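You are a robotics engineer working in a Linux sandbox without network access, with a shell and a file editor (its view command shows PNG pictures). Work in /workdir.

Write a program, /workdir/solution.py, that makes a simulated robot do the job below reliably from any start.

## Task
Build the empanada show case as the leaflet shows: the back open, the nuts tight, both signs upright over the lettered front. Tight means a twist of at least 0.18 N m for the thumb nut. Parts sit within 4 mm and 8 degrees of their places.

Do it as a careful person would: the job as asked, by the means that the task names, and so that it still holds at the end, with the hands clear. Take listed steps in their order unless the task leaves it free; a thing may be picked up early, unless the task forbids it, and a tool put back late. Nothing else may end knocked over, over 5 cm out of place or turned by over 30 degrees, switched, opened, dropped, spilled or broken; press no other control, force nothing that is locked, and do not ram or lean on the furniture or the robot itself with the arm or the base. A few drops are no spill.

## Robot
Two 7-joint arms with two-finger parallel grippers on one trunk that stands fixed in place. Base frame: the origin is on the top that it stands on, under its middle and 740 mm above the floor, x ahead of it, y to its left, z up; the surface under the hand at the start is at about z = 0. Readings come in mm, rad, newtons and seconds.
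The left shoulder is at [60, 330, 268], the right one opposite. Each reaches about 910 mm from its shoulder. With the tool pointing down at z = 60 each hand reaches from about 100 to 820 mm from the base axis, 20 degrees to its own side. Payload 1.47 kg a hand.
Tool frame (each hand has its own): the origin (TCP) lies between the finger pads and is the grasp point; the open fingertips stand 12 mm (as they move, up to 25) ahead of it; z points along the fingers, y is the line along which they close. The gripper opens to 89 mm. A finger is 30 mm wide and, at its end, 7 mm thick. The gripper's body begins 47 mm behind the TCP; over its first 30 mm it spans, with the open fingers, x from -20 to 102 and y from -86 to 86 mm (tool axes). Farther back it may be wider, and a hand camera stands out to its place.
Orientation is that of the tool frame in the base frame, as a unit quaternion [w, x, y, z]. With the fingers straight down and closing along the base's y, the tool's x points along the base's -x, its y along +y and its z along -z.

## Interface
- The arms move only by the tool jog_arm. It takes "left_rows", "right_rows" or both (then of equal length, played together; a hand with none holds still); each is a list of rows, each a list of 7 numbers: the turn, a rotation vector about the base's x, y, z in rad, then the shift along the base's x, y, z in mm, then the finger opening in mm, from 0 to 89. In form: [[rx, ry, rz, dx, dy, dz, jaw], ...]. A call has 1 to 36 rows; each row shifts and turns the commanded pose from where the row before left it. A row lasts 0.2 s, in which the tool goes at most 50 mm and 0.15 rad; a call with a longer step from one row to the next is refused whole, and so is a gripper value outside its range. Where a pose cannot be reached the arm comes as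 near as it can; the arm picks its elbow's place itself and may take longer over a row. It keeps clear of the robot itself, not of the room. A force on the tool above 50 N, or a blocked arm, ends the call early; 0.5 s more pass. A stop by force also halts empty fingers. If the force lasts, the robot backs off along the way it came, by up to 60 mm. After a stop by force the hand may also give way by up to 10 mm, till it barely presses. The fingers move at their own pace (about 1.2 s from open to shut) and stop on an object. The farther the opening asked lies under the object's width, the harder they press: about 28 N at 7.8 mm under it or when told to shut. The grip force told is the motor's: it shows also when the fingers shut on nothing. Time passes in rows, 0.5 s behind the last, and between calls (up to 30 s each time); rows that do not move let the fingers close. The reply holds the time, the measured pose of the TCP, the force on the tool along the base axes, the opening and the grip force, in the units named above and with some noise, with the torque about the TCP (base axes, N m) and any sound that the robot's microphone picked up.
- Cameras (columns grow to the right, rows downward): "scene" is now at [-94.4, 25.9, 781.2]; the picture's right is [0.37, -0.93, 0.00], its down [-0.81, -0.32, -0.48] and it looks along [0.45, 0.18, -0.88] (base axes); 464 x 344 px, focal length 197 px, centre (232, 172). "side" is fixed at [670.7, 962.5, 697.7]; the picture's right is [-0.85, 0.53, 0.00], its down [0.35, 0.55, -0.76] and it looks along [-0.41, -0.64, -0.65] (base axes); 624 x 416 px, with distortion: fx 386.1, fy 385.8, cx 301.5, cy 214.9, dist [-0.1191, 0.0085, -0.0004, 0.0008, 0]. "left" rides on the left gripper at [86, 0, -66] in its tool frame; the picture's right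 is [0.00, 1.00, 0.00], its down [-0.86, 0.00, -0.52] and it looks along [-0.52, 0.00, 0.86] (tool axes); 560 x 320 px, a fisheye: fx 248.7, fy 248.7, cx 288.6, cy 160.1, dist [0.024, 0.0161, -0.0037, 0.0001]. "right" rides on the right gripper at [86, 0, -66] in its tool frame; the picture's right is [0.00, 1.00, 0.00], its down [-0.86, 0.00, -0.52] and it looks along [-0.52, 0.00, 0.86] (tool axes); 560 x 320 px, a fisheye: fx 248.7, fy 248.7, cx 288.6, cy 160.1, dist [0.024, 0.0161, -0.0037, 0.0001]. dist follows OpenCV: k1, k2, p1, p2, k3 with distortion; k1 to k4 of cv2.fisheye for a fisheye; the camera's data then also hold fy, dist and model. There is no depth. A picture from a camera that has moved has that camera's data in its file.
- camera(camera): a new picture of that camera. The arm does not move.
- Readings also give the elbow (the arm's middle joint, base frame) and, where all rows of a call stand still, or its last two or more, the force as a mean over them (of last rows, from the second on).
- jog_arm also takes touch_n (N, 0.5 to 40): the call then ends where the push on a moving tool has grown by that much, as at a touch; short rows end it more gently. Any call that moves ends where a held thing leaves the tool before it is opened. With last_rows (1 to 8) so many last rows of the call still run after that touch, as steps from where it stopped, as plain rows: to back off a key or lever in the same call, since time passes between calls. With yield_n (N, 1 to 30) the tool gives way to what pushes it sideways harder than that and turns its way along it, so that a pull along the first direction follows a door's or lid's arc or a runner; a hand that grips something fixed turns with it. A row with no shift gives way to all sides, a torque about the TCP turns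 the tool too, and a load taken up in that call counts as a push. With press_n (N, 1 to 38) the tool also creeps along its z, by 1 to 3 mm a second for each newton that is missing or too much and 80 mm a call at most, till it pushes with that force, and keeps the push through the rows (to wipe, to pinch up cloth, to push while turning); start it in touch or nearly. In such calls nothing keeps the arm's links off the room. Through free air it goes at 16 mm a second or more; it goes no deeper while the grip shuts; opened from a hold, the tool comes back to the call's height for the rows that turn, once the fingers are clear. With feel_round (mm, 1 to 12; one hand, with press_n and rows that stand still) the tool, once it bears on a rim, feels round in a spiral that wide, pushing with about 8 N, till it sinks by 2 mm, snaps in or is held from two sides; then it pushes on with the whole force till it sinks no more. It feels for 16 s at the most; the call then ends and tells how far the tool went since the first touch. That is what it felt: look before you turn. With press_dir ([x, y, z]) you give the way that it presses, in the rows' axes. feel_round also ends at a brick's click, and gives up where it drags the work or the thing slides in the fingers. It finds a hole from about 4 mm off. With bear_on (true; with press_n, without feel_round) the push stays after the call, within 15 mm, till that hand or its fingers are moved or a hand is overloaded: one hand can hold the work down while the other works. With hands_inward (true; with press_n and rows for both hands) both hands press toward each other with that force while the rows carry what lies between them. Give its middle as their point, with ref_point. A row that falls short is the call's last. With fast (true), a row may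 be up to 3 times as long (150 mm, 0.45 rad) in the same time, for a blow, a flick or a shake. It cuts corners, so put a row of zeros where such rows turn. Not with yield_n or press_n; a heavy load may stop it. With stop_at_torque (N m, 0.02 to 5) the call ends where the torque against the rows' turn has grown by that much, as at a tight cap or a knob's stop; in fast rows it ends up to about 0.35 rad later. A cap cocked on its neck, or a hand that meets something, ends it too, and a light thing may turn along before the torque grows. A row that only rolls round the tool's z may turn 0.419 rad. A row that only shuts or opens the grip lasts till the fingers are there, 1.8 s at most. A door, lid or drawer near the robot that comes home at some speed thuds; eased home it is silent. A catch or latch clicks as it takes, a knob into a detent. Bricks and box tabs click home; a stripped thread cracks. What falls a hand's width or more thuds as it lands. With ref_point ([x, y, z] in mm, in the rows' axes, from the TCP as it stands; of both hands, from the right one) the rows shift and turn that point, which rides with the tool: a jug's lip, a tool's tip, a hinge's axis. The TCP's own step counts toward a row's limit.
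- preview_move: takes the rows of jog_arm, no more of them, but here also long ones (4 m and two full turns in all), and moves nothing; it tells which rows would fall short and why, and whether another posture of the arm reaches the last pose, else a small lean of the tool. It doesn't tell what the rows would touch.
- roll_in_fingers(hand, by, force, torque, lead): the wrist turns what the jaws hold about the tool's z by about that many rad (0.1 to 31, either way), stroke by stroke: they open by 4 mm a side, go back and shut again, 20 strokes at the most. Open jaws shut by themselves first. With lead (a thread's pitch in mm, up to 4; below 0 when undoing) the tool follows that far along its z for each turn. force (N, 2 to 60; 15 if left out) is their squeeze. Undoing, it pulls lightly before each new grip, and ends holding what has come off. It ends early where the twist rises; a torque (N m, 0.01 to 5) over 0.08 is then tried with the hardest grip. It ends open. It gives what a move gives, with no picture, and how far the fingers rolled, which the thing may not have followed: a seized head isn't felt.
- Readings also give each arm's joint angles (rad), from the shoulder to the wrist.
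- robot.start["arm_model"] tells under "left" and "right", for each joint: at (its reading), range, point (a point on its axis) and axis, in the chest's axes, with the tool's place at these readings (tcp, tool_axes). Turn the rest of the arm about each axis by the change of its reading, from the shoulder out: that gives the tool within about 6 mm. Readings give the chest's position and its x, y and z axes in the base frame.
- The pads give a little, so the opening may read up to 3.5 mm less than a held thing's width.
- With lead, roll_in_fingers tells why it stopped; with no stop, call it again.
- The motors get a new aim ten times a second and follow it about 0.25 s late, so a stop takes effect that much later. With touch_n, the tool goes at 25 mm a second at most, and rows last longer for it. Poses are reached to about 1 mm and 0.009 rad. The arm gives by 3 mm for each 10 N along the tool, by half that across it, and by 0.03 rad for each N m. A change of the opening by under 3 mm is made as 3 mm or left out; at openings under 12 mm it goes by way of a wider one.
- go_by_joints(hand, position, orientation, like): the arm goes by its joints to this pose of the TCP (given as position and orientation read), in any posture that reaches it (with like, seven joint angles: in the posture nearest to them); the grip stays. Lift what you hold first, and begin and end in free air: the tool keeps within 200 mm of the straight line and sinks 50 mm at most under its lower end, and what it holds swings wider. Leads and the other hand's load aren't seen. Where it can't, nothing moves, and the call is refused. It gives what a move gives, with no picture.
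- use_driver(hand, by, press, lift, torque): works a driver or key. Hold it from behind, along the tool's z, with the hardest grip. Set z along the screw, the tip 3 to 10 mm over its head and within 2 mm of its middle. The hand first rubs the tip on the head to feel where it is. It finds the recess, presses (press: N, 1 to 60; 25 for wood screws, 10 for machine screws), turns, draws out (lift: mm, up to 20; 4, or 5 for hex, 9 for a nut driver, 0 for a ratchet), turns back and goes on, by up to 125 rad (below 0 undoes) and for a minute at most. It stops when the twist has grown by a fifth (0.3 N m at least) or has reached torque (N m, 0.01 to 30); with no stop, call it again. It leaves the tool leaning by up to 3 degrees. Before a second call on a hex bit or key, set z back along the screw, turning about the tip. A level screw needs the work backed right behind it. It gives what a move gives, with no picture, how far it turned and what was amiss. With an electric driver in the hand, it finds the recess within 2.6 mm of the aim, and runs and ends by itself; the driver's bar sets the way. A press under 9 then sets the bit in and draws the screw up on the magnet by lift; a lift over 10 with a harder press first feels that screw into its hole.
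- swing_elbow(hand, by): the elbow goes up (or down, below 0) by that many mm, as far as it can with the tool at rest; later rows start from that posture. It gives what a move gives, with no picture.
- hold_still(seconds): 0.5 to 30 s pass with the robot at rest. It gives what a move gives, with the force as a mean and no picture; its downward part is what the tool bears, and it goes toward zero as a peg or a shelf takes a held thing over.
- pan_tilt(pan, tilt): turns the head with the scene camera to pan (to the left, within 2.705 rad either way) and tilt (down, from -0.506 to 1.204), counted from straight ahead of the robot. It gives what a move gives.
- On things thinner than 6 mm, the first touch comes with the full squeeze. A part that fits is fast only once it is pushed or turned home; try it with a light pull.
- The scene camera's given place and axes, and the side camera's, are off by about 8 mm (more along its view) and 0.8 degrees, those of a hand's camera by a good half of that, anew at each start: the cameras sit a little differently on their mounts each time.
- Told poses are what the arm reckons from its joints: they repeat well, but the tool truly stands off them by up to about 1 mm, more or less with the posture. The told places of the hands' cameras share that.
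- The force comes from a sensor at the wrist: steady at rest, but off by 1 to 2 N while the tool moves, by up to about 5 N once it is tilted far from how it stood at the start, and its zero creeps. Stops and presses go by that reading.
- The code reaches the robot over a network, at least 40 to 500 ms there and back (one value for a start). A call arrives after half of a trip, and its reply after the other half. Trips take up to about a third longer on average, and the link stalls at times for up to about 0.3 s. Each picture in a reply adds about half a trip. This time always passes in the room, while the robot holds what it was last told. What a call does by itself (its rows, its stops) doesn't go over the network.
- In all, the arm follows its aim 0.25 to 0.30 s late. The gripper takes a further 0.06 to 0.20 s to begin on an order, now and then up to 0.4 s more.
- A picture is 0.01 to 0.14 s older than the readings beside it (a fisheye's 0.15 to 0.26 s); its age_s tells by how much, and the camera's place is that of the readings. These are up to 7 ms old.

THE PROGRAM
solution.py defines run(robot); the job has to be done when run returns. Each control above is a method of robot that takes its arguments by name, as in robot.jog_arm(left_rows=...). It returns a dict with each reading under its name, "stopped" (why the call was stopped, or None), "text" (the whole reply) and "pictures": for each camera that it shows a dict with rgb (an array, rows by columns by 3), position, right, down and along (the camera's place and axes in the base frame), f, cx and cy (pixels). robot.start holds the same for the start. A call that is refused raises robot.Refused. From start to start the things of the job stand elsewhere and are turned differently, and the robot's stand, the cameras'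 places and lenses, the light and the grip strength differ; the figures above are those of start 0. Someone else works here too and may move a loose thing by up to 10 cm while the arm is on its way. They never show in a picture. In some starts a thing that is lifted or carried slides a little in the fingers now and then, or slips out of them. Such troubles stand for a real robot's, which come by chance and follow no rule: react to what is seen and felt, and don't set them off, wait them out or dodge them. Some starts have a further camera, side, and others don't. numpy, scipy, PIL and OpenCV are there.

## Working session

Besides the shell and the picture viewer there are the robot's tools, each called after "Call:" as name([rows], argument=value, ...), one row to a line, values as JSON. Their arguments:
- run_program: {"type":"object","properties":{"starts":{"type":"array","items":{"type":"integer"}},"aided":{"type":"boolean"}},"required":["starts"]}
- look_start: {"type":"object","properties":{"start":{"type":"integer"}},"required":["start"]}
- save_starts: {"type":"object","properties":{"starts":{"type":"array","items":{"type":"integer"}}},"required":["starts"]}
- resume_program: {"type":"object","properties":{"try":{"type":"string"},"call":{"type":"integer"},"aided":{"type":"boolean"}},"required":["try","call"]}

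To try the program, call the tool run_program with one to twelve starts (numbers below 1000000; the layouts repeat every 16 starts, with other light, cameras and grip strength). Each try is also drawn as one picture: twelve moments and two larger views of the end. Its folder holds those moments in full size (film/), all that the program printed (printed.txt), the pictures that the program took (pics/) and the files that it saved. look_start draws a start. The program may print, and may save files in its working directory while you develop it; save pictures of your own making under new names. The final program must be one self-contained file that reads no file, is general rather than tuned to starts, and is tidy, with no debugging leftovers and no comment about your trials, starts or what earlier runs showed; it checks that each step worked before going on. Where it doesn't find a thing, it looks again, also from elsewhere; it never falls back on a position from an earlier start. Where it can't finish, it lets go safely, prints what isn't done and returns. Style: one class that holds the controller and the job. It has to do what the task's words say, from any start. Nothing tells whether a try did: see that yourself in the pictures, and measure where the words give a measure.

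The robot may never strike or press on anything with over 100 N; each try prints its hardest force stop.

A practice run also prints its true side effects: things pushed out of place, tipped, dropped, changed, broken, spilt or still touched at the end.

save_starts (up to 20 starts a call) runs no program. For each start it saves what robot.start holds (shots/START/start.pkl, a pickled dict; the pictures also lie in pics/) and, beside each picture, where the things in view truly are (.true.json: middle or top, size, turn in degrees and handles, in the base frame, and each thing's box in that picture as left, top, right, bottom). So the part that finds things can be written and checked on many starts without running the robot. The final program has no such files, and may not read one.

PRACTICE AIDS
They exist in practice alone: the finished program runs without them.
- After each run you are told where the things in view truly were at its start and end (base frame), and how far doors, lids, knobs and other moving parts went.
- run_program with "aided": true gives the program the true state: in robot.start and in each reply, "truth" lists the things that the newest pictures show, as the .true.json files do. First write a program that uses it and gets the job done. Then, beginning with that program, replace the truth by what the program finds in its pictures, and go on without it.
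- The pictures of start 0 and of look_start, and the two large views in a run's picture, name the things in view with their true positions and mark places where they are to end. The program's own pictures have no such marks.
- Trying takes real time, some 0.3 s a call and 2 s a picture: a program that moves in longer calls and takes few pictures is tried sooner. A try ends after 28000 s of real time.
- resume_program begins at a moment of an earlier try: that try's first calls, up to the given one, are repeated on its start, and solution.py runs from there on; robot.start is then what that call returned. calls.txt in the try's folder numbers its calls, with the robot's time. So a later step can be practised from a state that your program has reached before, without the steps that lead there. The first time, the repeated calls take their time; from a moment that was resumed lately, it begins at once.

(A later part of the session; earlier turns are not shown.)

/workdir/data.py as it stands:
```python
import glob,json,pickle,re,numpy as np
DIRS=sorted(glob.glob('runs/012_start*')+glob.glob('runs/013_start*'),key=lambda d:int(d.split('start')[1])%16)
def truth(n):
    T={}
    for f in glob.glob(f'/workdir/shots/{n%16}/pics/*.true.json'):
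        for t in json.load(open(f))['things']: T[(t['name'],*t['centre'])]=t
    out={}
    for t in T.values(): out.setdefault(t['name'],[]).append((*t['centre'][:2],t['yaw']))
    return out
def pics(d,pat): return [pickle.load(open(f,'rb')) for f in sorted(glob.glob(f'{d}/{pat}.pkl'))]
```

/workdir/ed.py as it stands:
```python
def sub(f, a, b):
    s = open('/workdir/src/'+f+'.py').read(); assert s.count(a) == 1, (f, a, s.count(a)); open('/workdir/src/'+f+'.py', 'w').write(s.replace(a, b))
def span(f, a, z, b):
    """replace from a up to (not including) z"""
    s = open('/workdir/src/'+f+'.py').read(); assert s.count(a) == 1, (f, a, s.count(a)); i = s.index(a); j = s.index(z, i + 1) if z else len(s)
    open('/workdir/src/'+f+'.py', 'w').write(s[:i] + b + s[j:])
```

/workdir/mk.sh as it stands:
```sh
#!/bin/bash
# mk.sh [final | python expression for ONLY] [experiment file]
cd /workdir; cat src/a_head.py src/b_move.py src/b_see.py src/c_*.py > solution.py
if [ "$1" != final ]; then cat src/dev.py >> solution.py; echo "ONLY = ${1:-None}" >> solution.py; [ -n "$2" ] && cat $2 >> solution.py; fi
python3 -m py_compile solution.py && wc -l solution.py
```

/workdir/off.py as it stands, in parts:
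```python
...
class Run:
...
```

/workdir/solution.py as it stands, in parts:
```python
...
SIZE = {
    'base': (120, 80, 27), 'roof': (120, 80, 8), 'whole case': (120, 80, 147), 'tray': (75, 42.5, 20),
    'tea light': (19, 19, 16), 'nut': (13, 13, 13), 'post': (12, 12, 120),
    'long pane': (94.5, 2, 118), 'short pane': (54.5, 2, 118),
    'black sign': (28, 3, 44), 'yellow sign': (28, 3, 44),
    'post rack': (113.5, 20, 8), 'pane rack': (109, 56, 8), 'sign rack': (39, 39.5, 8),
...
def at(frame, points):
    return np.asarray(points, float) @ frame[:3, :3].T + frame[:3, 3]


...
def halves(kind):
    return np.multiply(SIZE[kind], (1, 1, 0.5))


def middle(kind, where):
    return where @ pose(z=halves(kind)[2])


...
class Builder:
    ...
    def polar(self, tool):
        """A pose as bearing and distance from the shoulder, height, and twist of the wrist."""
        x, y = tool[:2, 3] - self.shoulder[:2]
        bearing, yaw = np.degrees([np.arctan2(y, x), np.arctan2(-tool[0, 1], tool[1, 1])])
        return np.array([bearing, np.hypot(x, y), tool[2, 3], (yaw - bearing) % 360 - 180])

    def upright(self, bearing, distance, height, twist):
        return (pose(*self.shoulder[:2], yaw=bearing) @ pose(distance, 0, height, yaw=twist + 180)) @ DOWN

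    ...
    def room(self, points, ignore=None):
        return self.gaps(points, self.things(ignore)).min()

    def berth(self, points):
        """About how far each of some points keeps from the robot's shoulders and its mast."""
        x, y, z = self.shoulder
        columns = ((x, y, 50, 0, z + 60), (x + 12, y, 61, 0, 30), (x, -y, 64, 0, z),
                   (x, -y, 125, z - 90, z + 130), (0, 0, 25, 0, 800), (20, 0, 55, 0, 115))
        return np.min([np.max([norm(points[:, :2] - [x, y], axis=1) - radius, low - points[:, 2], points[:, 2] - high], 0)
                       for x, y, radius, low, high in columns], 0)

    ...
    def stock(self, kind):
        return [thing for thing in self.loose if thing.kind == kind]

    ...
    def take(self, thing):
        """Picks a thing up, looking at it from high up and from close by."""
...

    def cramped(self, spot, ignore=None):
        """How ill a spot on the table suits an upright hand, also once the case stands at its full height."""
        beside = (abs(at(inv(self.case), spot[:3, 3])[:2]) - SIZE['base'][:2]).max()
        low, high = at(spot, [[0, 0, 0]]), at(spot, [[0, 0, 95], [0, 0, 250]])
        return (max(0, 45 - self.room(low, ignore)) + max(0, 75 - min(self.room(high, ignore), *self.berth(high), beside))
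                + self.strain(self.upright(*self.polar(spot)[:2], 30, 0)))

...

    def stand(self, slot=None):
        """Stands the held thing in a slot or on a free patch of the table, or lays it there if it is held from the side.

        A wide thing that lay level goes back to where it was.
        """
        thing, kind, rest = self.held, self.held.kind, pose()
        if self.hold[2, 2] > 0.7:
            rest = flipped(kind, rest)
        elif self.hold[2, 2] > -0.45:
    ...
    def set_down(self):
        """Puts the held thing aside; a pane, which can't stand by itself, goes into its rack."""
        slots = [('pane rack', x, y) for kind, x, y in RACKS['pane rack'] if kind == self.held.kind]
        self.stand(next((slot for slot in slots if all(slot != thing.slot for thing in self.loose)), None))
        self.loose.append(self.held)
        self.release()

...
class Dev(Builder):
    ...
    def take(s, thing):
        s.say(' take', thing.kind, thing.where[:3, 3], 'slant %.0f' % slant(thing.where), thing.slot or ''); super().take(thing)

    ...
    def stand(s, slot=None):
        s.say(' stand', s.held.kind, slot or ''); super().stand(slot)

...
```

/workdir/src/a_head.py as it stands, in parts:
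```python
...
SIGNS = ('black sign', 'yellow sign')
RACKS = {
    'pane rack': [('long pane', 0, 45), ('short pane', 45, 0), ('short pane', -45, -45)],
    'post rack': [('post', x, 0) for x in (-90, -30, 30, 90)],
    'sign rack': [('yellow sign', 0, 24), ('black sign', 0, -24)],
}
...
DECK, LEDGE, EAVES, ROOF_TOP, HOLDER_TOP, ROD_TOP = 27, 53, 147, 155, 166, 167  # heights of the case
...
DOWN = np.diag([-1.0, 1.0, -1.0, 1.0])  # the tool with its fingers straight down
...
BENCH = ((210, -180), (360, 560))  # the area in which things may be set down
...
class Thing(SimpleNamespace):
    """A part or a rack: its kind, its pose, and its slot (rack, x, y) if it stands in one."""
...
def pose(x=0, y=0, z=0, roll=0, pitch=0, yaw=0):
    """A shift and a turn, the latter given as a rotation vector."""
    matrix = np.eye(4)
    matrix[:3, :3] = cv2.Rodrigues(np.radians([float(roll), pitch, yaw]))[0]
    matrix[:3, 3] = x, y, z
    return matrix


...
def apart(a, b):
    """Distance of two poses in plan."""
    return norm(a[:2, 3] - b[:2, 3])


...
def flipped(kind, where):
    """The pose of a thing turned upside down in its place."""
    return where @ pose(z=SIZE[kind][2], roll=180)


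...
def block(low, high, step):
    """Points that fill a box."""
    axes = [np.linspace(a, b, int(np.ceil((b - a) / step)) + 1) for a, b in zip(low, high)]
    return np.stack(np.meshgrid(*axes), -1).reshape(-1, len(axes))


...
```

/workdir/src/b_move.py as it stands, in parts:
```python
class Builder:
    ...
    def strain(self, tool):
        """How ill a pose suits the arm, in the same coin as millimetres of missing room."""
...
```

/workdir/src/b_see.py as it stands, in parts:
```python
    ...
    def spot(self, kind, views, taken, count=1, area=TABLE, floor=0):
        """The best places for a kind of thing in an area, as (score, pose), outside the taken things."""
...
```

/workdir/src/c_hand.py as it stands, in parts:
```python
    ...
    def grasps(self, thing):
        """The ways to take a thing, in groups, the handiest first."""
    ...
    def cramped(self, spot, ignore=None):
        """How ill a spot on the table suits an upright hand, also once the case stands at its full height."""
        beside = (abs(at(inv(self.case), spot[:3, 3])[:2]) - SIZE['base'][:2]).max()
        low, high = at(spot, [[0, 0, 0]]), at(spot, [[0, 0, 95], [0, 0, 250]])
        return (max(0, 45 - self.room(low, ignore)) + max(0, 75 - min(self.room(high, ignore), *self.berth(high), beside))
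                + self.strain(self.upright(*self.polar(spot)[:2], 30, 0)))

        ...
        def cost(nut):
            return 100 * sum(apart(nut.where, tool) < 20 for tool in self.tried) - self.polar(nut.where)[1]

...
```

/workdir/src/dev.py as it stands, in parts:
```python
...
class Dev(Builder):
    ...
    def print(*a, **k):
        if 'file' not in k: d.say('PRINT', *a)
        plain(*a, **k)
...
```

```bash
cd /workdir; grep -H " END " runs/041_*/log.txt | cut -c1-200; ls -l --time-style=full-iso runs/041_*/log.txt runs/041_*/film.png | cut -c30-; ./lg runs/041_start161/log.txt | awk '$1+0>548' | grep -v " go_b\| prev" | cut -c1-330 | head -30
```

```text
runs/041_start161/log.txt: 607.9 END wall 2246 {'jog_arm': 264, 'go_by_joints': 212, 'hold_still': 79, 'camera': 110, 'preview_move': 9, 'swing_elbow': 11}
runs/041_start163/log.txt:  96.4 END wall 247 {'jog_arm': 30, 'go_by_joints': 51, 'hold_still': 16, 'camera': 31, 'preview_move': 0}
runs/041_start164/log.txt: 104.2 END wall 210 {'go_by_joints': 45, 'jog_arm': 30, 'hold_still': 13, 'camera': 27, 'preview_move': 0}
runs/041_start165/log.txt: 568.3 END wall 910 {'jog_arm': 256, 'go_by_joints': 232, 'hold_still': 76, 'camera': 110, 'preview_move': 9, 'swing_elbow': 9}
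runs/041_start166/log.txt:  95.6 END wall 231 {'jog_arm': 23, 'go_by_joints': 54, 'hold_still': 15, 'camera': 27, 'preview_move': 2}
runs/041_start167/log.txt: 362.6 END wall 618 {'jog_arm': 309, 'go_by_joints': 62, 'hold_still': 43, 'camera': 60, 'preview_move': 6, 'swing_elbow': 2}
runs/041_start168/log.txt: 347.6 END wall 581 {'go_by_joints': 106, 'jog_arm': 225, 'hold_still': 37, 'camera': 58, 'preview_move': 4, 'swing_elbow': 8}
runs/041_start169/log.txt: 283.2 END wall 535 {'go_by_joints': 55, 'jog_arm': 260, 'hold_still': 40, 'camera': 52, 'preview_move': 2, 'swing_elbow': 2}
runs/041_start171/log.txt: 646.1 END wall 1000 {'jog_arm': 357, 'go_by_joints': 211, 'hold_still': 72, 'camera': 109, 'preview_move': 8, 'swing_elbow': 13}
runs/041_start173/log.txt: 278.4 END wall 493 {'jog_arm': 221, 'go_by_joints': 57, 'hold_still': 39, 'camera': 55, 'preview_move': 4}
runs/041_start174/log.txt: 285.7 END wall 517 {'go_by_joints': 111, 'jog_arm': 154, 'hold_still': 37, 'camera': 58, 'preview_move': 2, 'swing_elbow': 3}
runs/041_start176/log.txt: 390.2 END wall 663 {'go_by_joints': 113, 'jog_arm': 273, 'hold_still': 50, 'camera': 72, 'preview_move': 3, 'swing_elbow': 6}
814 1970-01-01 00:00:00.000000000 +0000 runs/041_start161/film.png
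809 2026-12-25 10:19:01.748237707 +0000 runs/041_start161/log.txt
566 1970-01-01 00:00:00.000000000 +0000 runs/041_start163/film.png
397 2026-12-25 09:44:40.336237707 +0000 runs/041_start163/log.txt
606 1970-01-01 00:00:00.000000000 +0000 runs/041_start164/film.png
844 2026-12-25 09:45:10.032237707 +0000 runs/041_start164/log.txt
538 1970-01-01 00:00:00.000000000 +0000 runs/041_start165/film.png
413 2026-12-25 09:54:58.331271813 +0000 runs/041_start165/log.txt
930 1970-01-01 00:00:00.000000000 +0000 runs/041_start166/film.png
840 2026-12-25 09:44:20.648237707 +0000 runs/041_start166/log.txt
348 1970-01-01 00:00:00.000000000 +0000 runs/041_start167/film.png
775 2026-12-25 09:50:07.696237707 +0000 runs/041_start167/log.txt
311 1970-01-01 00:00:00.000000000 +0000 runs/041_start168/film.png
677 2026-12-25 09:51:22.764237707 +0000 runs/041_start168/log.txt
856 1970-01-01 00:00:00.000000000 +0000 runs/041_start169/film.png
876 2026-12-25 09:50:23.060237707 +0000 runs/041_start169/log.txt
468 1970-01-01 00:00:00.000000000 +0000 runs/041_start171/film.png
589 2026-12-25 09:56:29.305524358 +0000 runs/041_start171/log.txt
339 1970-01-01 00:00:00.000000000 +0000 runs/041_start173/film.png
575 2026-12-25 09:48:01.444237707 +0000 runs/041_start173/log.txt
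613 1970-01-01 00:00:00.000000000 +0000 runs/041_start174/film.png
104 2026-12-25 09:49:08.224237707 +0000 runs/041_start174/log.txt
053 1970-01-01 00:00:00.000000000 +0000 runs/041_start176/film.png
272 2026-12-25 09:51:33.764237707 +0000 runs/041_start176/log.txt
 548.4 8 [376.4 -90.6 292.1] tw-127 e341 [0.604,1.147,-0.002,0.346,0.864,2.426,-2.093] w 45.9 F [1.1 -1. -1.5] T [0.07,0.24,-0.13] left hand out of reach,approached as far as the arm can: row 8 (row 8: the arm is stretched; short by 26.0 mm and 0.0 rad)
 549.6 1 [376.1 -90.6 293.3] tw-127 e342 [0.602,1.143,0.002,0.351,0.864,2.424,-2.091] w 45.9 F [1. -1.1 -1.3] T [0.08,0.23,-0.13] left hand out of reach,approached as far as the arm can: row 1 (row 1: the arm is stretched; short by 25.0 mm and 0.0 rad)
 550.9 1 [376.7 -89.9 295. ] tw-127 e344 [0.599,1.136,0.01,0.36,0.857,2.423,-2.093] w 46.5 F [0.6 -1.2 -1.5] T [0.08,0.23,-0.15] left hand out of reach,approached as far as the arm can: row 1 (row 1: the arm is stretched; short by 23.0 mm and 0.0 rad)
 552.2 2 [394.7 -34.9 314.8] tw-132 e403 w 45.9 F [0.8 -1.2 -1.6] T [0.08,0.24,-0.16]
 552.2 take nut [210. -91.2 0. ] slant 0 
 566.8 chose [209.9 -91.2 28.5] slant 0 twist -35 room 39 berth 50 strain 0
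 568.6 fit#136 nut v61 q0.98 [207.9 -93. ] d [-2.1 -1.8] vs truth [47.9 -384. -0.5] 0.0 z0 tilt 0/0
 571.4 7 [208.1 -93.5 53.8] tw-34 e541 w 45.9 F [1.4 -0.9 0. ] T [0.12,0.19,0.0]
 572.7 fit#137 nut v62 q0.54 [208.3 -93.8] d [0.4 -0.7] vs truth [48.3 -384.8 -0.5] 0.0 z0 tilt 0/0
 572.7 fit#138 nut v62 q0.94 [209.2 -91.2] d [1.4 1.8] vs truth [49.3 -382.2 -0.5] 0.0 z0 tilt 0/180
 572.7 take nut [209.2 -91.2 13. ] slant 0 
 588.6 7 [206.8 -92.5 314.7] tw-34 e565 w 45.9 F [1.2 0.1 -0.4] T [0.01,0.17,0.0]
 592.4 chose [209.2 -91.2 28.5] slant 0 twist 101 room 23 berth 83 strain 0
 594.1 fit#139 nut v63 q0.85 [208.8 -91.7] d [-0.4 -0.5] vs truth [48.8 -382.7 -0.5] 0.0 z0 tilt 0/180
 596.9 7 [208.7 -92. 53. ] tw101 e542 w 45.9 F [1.3 -0.5 -0.4] T [0.06,0.19,0.0]
 598.2 fit#140 nut v64 q0.79 [208.8 -91.7] d [0. -0.1] vs truth [48.9 -382.7 -0.5] 0.0 z0 tilt 0/180
 598.2 fit#141 nut v64 q0.48 [210.9 -90.7] d [2. 0.9] vs truth [50.8 -381.7 -0.5] 0.0 z0 tilt 0/0
 599.9 1 [208.8 -91.8 53.2] tw101 e542 w 45.9 F [0.9 -0.3 -0.2] T [0.03,0.14,0.0]
 601.8 5 t5 [208.6 -91.8 27.8] tw101 e534 w 45.9 F [1.1 -0.3 0.1] T [0.03,0.16,0.01]
 604.0 1 [208.7 -92.1 28.6] tw101 e534 w 25.1 F [1.4 -0.3 -0.1] T [0.03,0.2,-0.01]
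 605.6 4 [208.5 -92. 50.9] tw101 e541 w 25.1 F [1.2 -0.5 -0.7] T [0.07,0.16,-0.02]
 607.9 7 [207.3 -91.2 314.8] tw101 e565 w 25.1 F [0.8 -0.4 -0.9] T [0.05,0.12,-0.01]
 607.9 stand nut 
 607.9 PRINT nut: the arm could not reach
 607.9 stand nut 
 607.9 PRINT nut: the arm could not reach
 607.9 stand nut 
 607.9 PRINT nut: the arm could not reach
 607.9 stand nut 
 607.9 PRINT nut: the arm could not reach
```

```bash
cd /workdir; for n in 165 171 168; do echo "== $n"; ./lg runs/041_start$n/log.txt | grep -E "PRINT|=====|take nut|chose|seek|stand| 1 .* w (1[0-9]|2[0-9]|[0-9])\.[0-9] " | cut -c1-130 | awk '$1+0>140' | head -60; done; ./lg runs/041_start167/log.txt | grep -E "PRINT|=====|take |chose|out of" | cut -c1-250
```

```text
== 165
 173.2 seek nut [148. 281.2 0. ]
 215.8 take nut [156.8 278. 12.3] slant 88 
 252.3 chose [159.2 275.2 33.7] slant 30 twist -1 room 21 berth 20 strain 0
 261.8 1 [159.7 274.6 33.7] tw-1 e562 w 26.0 F [0.1 0.1 -0.1] T [-0.02,0.04,0.01]
 262.8 1 [159.7 274.6 33.7] tw-1 e562 w 26.0 F [0.2 0.1 -0.2] T [0.0,0.06,0.01]
 265.1 stand nut 
 279.5 chose [305. -112.2 31.2] slant 30 twist 121 room 16 berth 171 strain 0
 284.1 1 [306.3 -112.7 76.8] tw121 e533 w 26.0 F [0. 0. -0.7] T [-0.03,0.03,0.01]
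 292.5 PRINT nut: the nut lay too awkwardly to be taken at once
 324.5 seek nut [298.7 -126.1 0. ]
 361.9 take nut [303.1 -115. 13. ] slant 90 
 370.8 chose [294.5 -137.6 31.5] slant 12 twist -48 room 19 berth 64 strain 0
 384.9 1 [295. -137.2 31.2] tw-48 e490 w 25.2 F [0. 0.3 -0.3] T [-0.02,0.01,0.0]
 387.1 PRINT nut: the nut left the fingers
 419.4 seek nut [302.1 -157. 0. ]
 456.7 take nut [279. 335.3 0. ] slant 0 
 473.9 chose [279. 341.9 30.8] slant 22 twist -93 room 18 berth 79 strain 0
 487.5 1 [278.6 343.6 30.6] tw-94 e564 w 25.2 F [0. 0.2 -0.1] T [-0.06,0.01,0.01]
 491.2 stand nut 
 505.7 chose [245.2 180.4 30.5] slant 22 twist -96 room 22 berth 101 strain 0
 510.3 1 [244.1 180.8 75.9] tw-96 e547 w 25.2 F [0. 0.1 -0.5] T [-0.04,0.03,0.01]
 519.2 take nut [240. 175.2 0. ] slant 0 
 531.8 chose [240. 175.2 28.5] slant 0 twist -109 room 28 berth 99 strain 3
 541.8 1 [239.7 176.5 28.8] tw-109 e563 w 26.0 F [0.1 0.2 0.2] T [-0.04,0.01,0.0]
 545.5 stand nut 
 557.3 chose [240. 145.4 28.5] slant 0 twist 121 room 20 berth 117 strain 0
 568.3 PRINT OK nut
== 171
 142.8 1 [174.3 306.6 75.2] tw-28 e545 w 26.0 F [0.5 -1.9 -1.3] T [0.28,0.11,-0.08]
 183.4 seek nut [162.6 325. 0. ]
 225.6 seek nut [153. 324.2 17.9]
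 260.6 take nut [169.3 319.3 13. ] slant 90 
 290.0 chose [171.5 319.4 34. ] slant 26 twist -25 room 6 berth 8 strain 17
 299.8 1 [171.3 319.5 34.1] tw-24 e554 w 26.0 F [0.1 -0.5 0.4] T [0.11,-0.01,-0.05]
 300.8 1 [171.3 319.5 34.1] tw-24 e554 w 26.0 F [0. -0.7 0.6] T [0.12,-0.01,-0.05]
 303.2 stand nut 
 315.0 chose [304.1 478.4 31. ] slant 26 twist 29 room 22 berth 180 strain 0
 319.8 1 [303.4 478.6 76. ] tw28 e561 w 26.0 F [-0.4 1.6 0. ] T [-0.2,-0.07,0.09]
 328.2 PRINT nut: the nut lay too awkwardly to be taken at once
 359.7 seek nut [62.3 245.1 0. ]
 388.3 seek nut [297.7 471.7 0. ]
 425.3 take nut [302.5 477.6 13. ] slant 90 
 436.5 chose [289.6 457. 31.5] slant 12 twist -151 room 17 berth 78 strain 37
 452.5 1 [289.8 457.2 31.9] tw-150 e564 w 25.2 F [0.2 0.3 -0.2] T [-0.04,0.01,0.01]
 456.3 stand nut 
 469.7 chose [330. 484.1 30.6] slant 61 twist -120 room 8 berth 190 strain 0
 474.4 1 [329.2 483.9 75.9] tw-120 e502 w 25.2 F [-0.8 3.2 1.9] T [0.07,-0.07,0.12]
 484.0 take nut [330. 471.2 0. ] slant 0 
 487.6 chose [330. 471.1 28.5] slant 0 twist -43 room 24 berth 163 strain 0
 493.0 take nut [329. 468.6 13. ] slant 0 
 510.0 chose [332.4 481.5 26.7] slant 60 twist -134 room 4 berth 199 strain 0
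 527.8 1 [333.4 483.5 26.1] tw-134 e477 w 26.0 F [-0.4 2.7 1.4] T [-0.04,-0.07,0.13]
 531.9 stand nut 
 549.3 chose [325.5 576.9 30.1] slant 23 twist 62 room 17 berth 232 strain 0
 554.2 1 [326.3 578.2 75.1] tw62 e554 w 26.0 F [-0.2 1.9 0.3] T [-0.21,-0.02,-0.01]
 562.9 take nut [328.2 566.3 13. ] slant 90 
 566.7 chose [334.9 543. 31.5] slant 12 twist -112 room 12 berth 197 strain 0
 580.0 1 [338. 544.8 32. ] tw-112 e560 w 25.2 F [-0.2 -0.3 -0.7] T [0.05,-0.02,-0.01]
 583.7 stand nut 
 597.7 chose [300. 513.5 31.1] slant 61 twist -127 room 18 berth 190 strain 0
 602.6 1 [299.8 513. 75.5] tw-127 e496 w 25.2 F [-0.6 2.7 1.9] T [0.11,-0.04,0.08]
 611.4 take nut [300. 500.8 0. ] slant 0 
 616.1 chose [300. 500.7 28.5] slant 0 twist 10 room 29 berth 164 strain 0
 626.7 1 [299.7 501. 28.6] tw9 e565 w 26.0 F [0.2 0.2 0.2] T [-0.06,0.03,0.0]
 630.5 stand nut 
 635.1 chose [300. 530.4 28.5] slant 0 twist 50 room 21 berth 171 strain 0
 646.1 PRINT OK nut
== 168
 147.7 chose [296.8 370.5 28.6] slant 60 twist 65 room 2 berth 82 strain 0
 152.8 1 [297.4 370.7 73.2] tw65 e563 w 25.3 F [0. 0.2 -1.2] T [0.04,0.0,0.0]
 194.9 seek nut [300.4 384.4 0. ]
 232.0 take nut [217.3 203.5 0. ] slant 0 
 245.8 chose [215.6 197.2 30.8] slant 22 twist 116 room 21 berth 75 strain 0
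 259.5 1 [215. 197. 31.3] tw116 e565 w 25.6 F [0.1 0.3 -0.3] T [-0.01,-0.01,0.01]
 263.2 stand nut 
 282.6 chose [306.1 -92.8 30.9] slant 22 twist -135 room 21 berth 157 strain 0
 287.4 1 [306.6 -92.3 76.2] tw-135 e503 w 25.6 F [0. 0.2 -0.9] T [-0.04,0.01,0.05]
 296.0 take nut [300. -91.2 0. ] slant 0 
 300.9 chose [300. -91.2 28.5] slant 0 twist 30 room 26 berth 145 strain 0
 310.9 1 [299.7 -90.6 28.6] tw30 e521 w 25.9 F [-0.5 0.3 0.1] T [-0.04,-0.08,0.02]
 314.6 stand nut 
 320.6 chose [269.9 -61.7 28.5] slant 0 twist 122 room 22 berth 134 strain 0
 331.7 PRINT OK nut
 331.7 ===== lay
 331.7 take nut [270. -61.6 0. ] slant 0 
 347.6 PRINT Traceback (most recent call last):
 5.2 ===== post [102. -62.]
 70.5 take post [127.7 -19.2 8. ] slant 0 ('post rack',90,0)
 104.4 chose [127.7 -19.2 113. ] slant 0 twist -14 room 32 berth 16 strain 0
 122.8 chose [348.4 109.3 132. ] slant 0 twist -43 room 12 berth 223 strain 0
 143.6 ===== post [102. 62.]
 143.6 take post [124.6 -79.1 8. ] slant 0 ('post rack',30,0)
 147.4 chose [124.6 -79.1 113. ] slant 0 twist -12 room 32 berth 18 strain 0
 166.5 chose [470.9 130.3 132. ] slant 0 twist -54 room 12 berth 313 strain 0
 187.2 ===== post [-102. 62.]
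 187.2 take post [121.5 -139.1 8. ] slant 0 ('post rack',-30,0)
 191.8 chose [121.5 -139.1 113. ] slant 0 twist -100 room 3 berth 9 strain 0
 212.2 chose [435.8 331.8 132. ] slant 0 twist -80 room 12 berth 236 strain 0
 237.3 ===== post [-102. -62.]
 237.3 take post [117.5 -198.6 8. ] slant 0 ('post rack',-90,0)
 241.3 chose [118.8 -178.6 108.6] slant 54 twist -10 room 57 berth 12 strain 58
 248.8 swin {'by': 200} [123. -129.3 149.4] tw-12 e524 [3.054,-0.496,-1.663,2.85,0.155,-0.667,-0.67] w 41.6 F [0.4 0.1 0. ] T [-0.01,0.04,-0.06] left hand out of reach,approached as far as the arm can: row 1
 249.9 1 [123.8 -129.3 146.5] tw-12 e510 [3.067,-0.585,-1.644,2.843,0.269,-0.691,-0.81] w 41.6 F [0.6 0.2 0.3] T [0.0,0.05,-0.07] left hand out of reach,approached as far as the arm can: row 1 (row 1: joint 1 at its end (1 is at the shoulder); short 
 251.0 1 [123.4 -129.4 145.4] tw-12 e512 [3.065,-0.574,-1.639,2.84,0.276,-0.679,-0.806] w 41.6 F [0. 0. 0.3] T [0.03,0.0,-0.01] left hand out of reach,approached as far as the arm can: row 1 (row 1: joint 1 at its end (1 is at the shoulder); short by
 252.1 1 [123.1 -129.2 144.3] tw-12 e509 [3.058,-0.59,-1.644,2.84,0.26,-0.67,-0.813] w 41.6 F [0.5 0.1 0.3] T [0.03,0.05,-0.07] left hand out of reach,approached as far as the arm can: row 1 (row 1: joint 1 at its end (1 is at the shoulder); short by
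 252.1 PRINT post: the arm could not reach
 255.3 take post [118.3 -198. 8. ] slant 0 ('post rack',-90,0)
 265.8 9 [253.9 -192.8 314.1] tw59 e373 [0.848,1.054,0.497,0.363,0.305,2.222,1.157] w 41.6 F [0. -0.5 -0.1] T [0.04,0.0,-0.06] left hand out of reach,approached as far as the arm can: row 7 (row 7: the arm is stretched; short by 8.0 mm and 0.052 rad)
 269.2 chose [119.5 -181.5 120.2] slant 30 twist 169 room 66 berth 19 strain 80
 302.9 chose [221.2 -139.2 112.5] slant 30 twist 116 room 68 berth 99 strain 0
 316.8 take post [210. -150.4 0. ] slant 0 
 320.8 chose [210. -150.4 105. ] slant 0 twist 118 room 55 berth 51 strain 0
 342.1 swin {'by': 200} [313.3 309.7 314.6] case[-101.1 -62.1] tw104 e504 [0.51,-0.827,-0.276,2.431,-0.206,1.518,2.072] w 23.9 F [0.3 -0.3 -0.6] T [0.05,0.04,-0.01] left hand out of reach,approached as far as the arm can: row 1
 342.1 chose [313.2 310.3 132. ] slant 0 twist 104 room 12 berth 120 strain 0
```

```bash
cd /workdir; cat > t21.py <<'EOF'
from off import *
D={}
for d in sorted(glob.glob('runs/035_*')+glob.glob('runs/040_start15[5679]')+glob.glob('runs/041_*')): D[int(d.split('start')[1])%16]=d
def world(d,stage):
    r=Run(d.split('/')[1]); s=r.s
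    T={(t['name'],tuple(t['centre'])):t for v in r.views[:7] for t in v['truth']}.values()
    b=[t for t in T if t['name']=='show case base'][0]; s.case=pose(*b['centre'][:2],yaw=b['yaw']); s.loose=[]
    for k in ('roof',*RACKS):
        F=[f for f in r.fits if f['kind']==k and len(f['views'])==7][:12]
        f=max(F,key=lambda f:f['q']); 
        if k=='roof' and stage: s.built=[Thing('roof',pose(z=EAVES))]; continue
        s.loose.append(Thing(k,f['where']))
        for p,x,y in RACKS.get(k,[]):
            if not stage or p in SIGNS: s.loose.append(Thing(p,f['where']@pose(x,y,8),(k,x,y)))
    for xy in ((270,-30),(300,-100)): s.loose.append(Thing('nut',pose(*xy)))
    s.aim=pose(200,300,315)@DOWN
    return s
if __name__=='__main__':
  for n,d in sorted(D.items()):
    for stage in (0,1):
        s=world(d,stage); t0=time.time()
        spots=[pose(x,y) for x,y in block(*BENCH,30)]
        spots.sort(key=lambda spot: 30*s.cramped(spot)+apart(spot,s.aim)+400*(spot[1,3]>s.case[1,3]))
        C=[min([s.cost(t,60) for t in s.grasps(Thing('nut',flipped('nut',p)))[0] if s.strain(t)<40]+[999]) for p in spots[:70]]
        ok=[k for k,c in enumerate(C) if c<45]
        print(n,stage,'min %.0f'%min(C),spots[np.argmin(C)][:2,3],'n<45',len(ok),'sampled',len([k for k in ok if k<4 or (k<60 and (k-4)%3==0)]),'n<60',sum(c<60 for c in C),'%.1fs'%(time.time()-t0),flush=True)
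EOF
timeout 500 python3 t21.py
```

```text
0 0 min 37 [270. 412.] n<45 5 sampled 1 n<60 11 51.1s
0 1 min 24 [360. 412.] n<45 28 sampled 10 n<60 39 36.5s
1 0 min 32 [330. 560.] n<45 9 sampled 0 n<60 15 53.6s
1 1 min 24 [360.  500.8] n<45 25 sampled 9 n<60 36 42.0s
2 0 min 39 [ 240.  -150.4] n<45 3 sampled 0 n<60 9 54.5s
2 1 min 24 [360. 412.] n<45 20 sampled 8 n<60 37 41.8s
3 0 min 40 [300.  382.4] n<45 1 sampled 0 n<60 4 52.0s
3 1 min 24 [360. 412.] n<45 24 sampled 8 n<60 33 39.8s
4 0 min 24 [330. 560.] n<45 19 sampled 7 n<60 23 48.5s
4 1 min 24 [360. 412.] n<45 24 sampled 11 n<60 36 37.5s
```

```bash
cd /workdir; python3 - <<'EOF'
from ed import *
span('c_hand', "    def cramped(self, spot, ignore=None):", "    def stand(self, slot=None):", '''    def cramped(self, place, ignore=None):
        """How ill a place on the table suits an upright hand, also once the case stands at its full height."""
        spot = pose(*place[:2, 3])
        beside = (abs(at(inv(self.case), spot[:3, 3])[:2]) - SIZE['base'][:2]).max()
        low, high = at(spot, [[0, 0, 0]]), at(spot, [[0, 0, 95], [0, 0, 250]])
        return (max(0, 45 - self.room(low, ignore)) + max(0, 75 - min(self.room(high, ignore), *self.berth(high), beside))
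                + self.strain(self.upright(*self.polar(spot)[:2], 30, 0)))

    def free_spots(self, kind, rest):
        """Groups of poses on open patches of the table.

        The best are near the hand and out of the panes' way, and leave room to right a thing that isn't upright.
        """
        def clear(spot):
            return self.room(at(middle(kind, spot), block(-halves(kind), halves(kind), 15))) > 12

        def handy(spot):
            tools = self.grasps(Thing(kind, spot))[0]
            return rest[2, 2] > 0.7 or any(self.strain(tool) < 25 and self.cost(tool, 60) < 45 for tool in tools)

        spots = [pose(x, y) for x, y in block(*BENCH, 30)]
        spots.sort(key=lambda spot: 30 * self.cramped(spot) + apart(spot, self.aim) + 400 * (spot[1, 3] > self.case[1, 3]))
        near, far = (list(filter(clear, [spot @ pose(yaw=turn) @ rest for spot in group for turn in range(0, 360, 45)]))
                     for group in (spots[:4], spots[4:60:3]))
        return list(filter(handy, near)), list(filter(handy, far)), near + far

    def free_nuts(self):
        """Moves the nuts away from the arm's foot and from the case, while the hand can still lean over that."""
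        def cost(nut):
            return 100 * sum(apart(nut.where, tool) < 20 for tool in self.tried) - self.polar(nut.where)[1]

        for _ in range(4):
            nuts = [nut for nut in self.stock('nut') if self.cramped(nut.where, nut) > 20]
            if nuts:
                self.take(min(nuts, key=cost))
                self.set_down()

''')
sub('c_hand', '''        def handy(spot):
            tools = self.grasps(Thing(kind, spot))[0]
            return rest[2, 2] > 0.7 or any(self.strain(tool) < 25 and self.cost(tool, 60) < 45 for tool in tools)
''', '''        def handy(spot):
            return any(self.strain(tool) < 25 and self.cost(tool, 60) < 45 for tool in self.grasps(Thing(kind, spot))[0])
''')
sub('c_hand', '''        return list(filter(handy, near)), list(filter(handy, far)), near + far
''', '''        return (near, far) if rest[2, 2] > 0.7 else (list(filter(handy, near)), list(filter(handy, far)), near + far)
''')
EOF
cat > t22.py <<'EOF'
from t21 import *
s=world(D[1],0)
for rest in (pose(), pose(z=13,roll=90)@pose(z=-6.5)):
    t0=time.time(); print([len(g) for g in s.free_spots('nut',rest)], time.time()-t0)
print([s.cramped(t.where,t) for t in s.stock('nut')], s.cramped(pose(150,312,13,roll=90)))
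s=world(D[1],1); t0=time.time(); print([len(g) for g in s.free_spots('nut',flipped('nut',pose()))], time.time()-t0)
EOF
timeout 100 python3 t22.py; ./mk.sh final; python3 -m pyflakes solution.py 2>&1 | head
```

```text
[32, 120] 0.5338616371154785
[17, 59, 156] 7.648725748062134
[np.float64(42.64572329248756), np.int64(0)] 180.26920338689808
[16, 56, 176] 81.24218511581421
1769 solution.py
python3.13: No module named pyflakes
```

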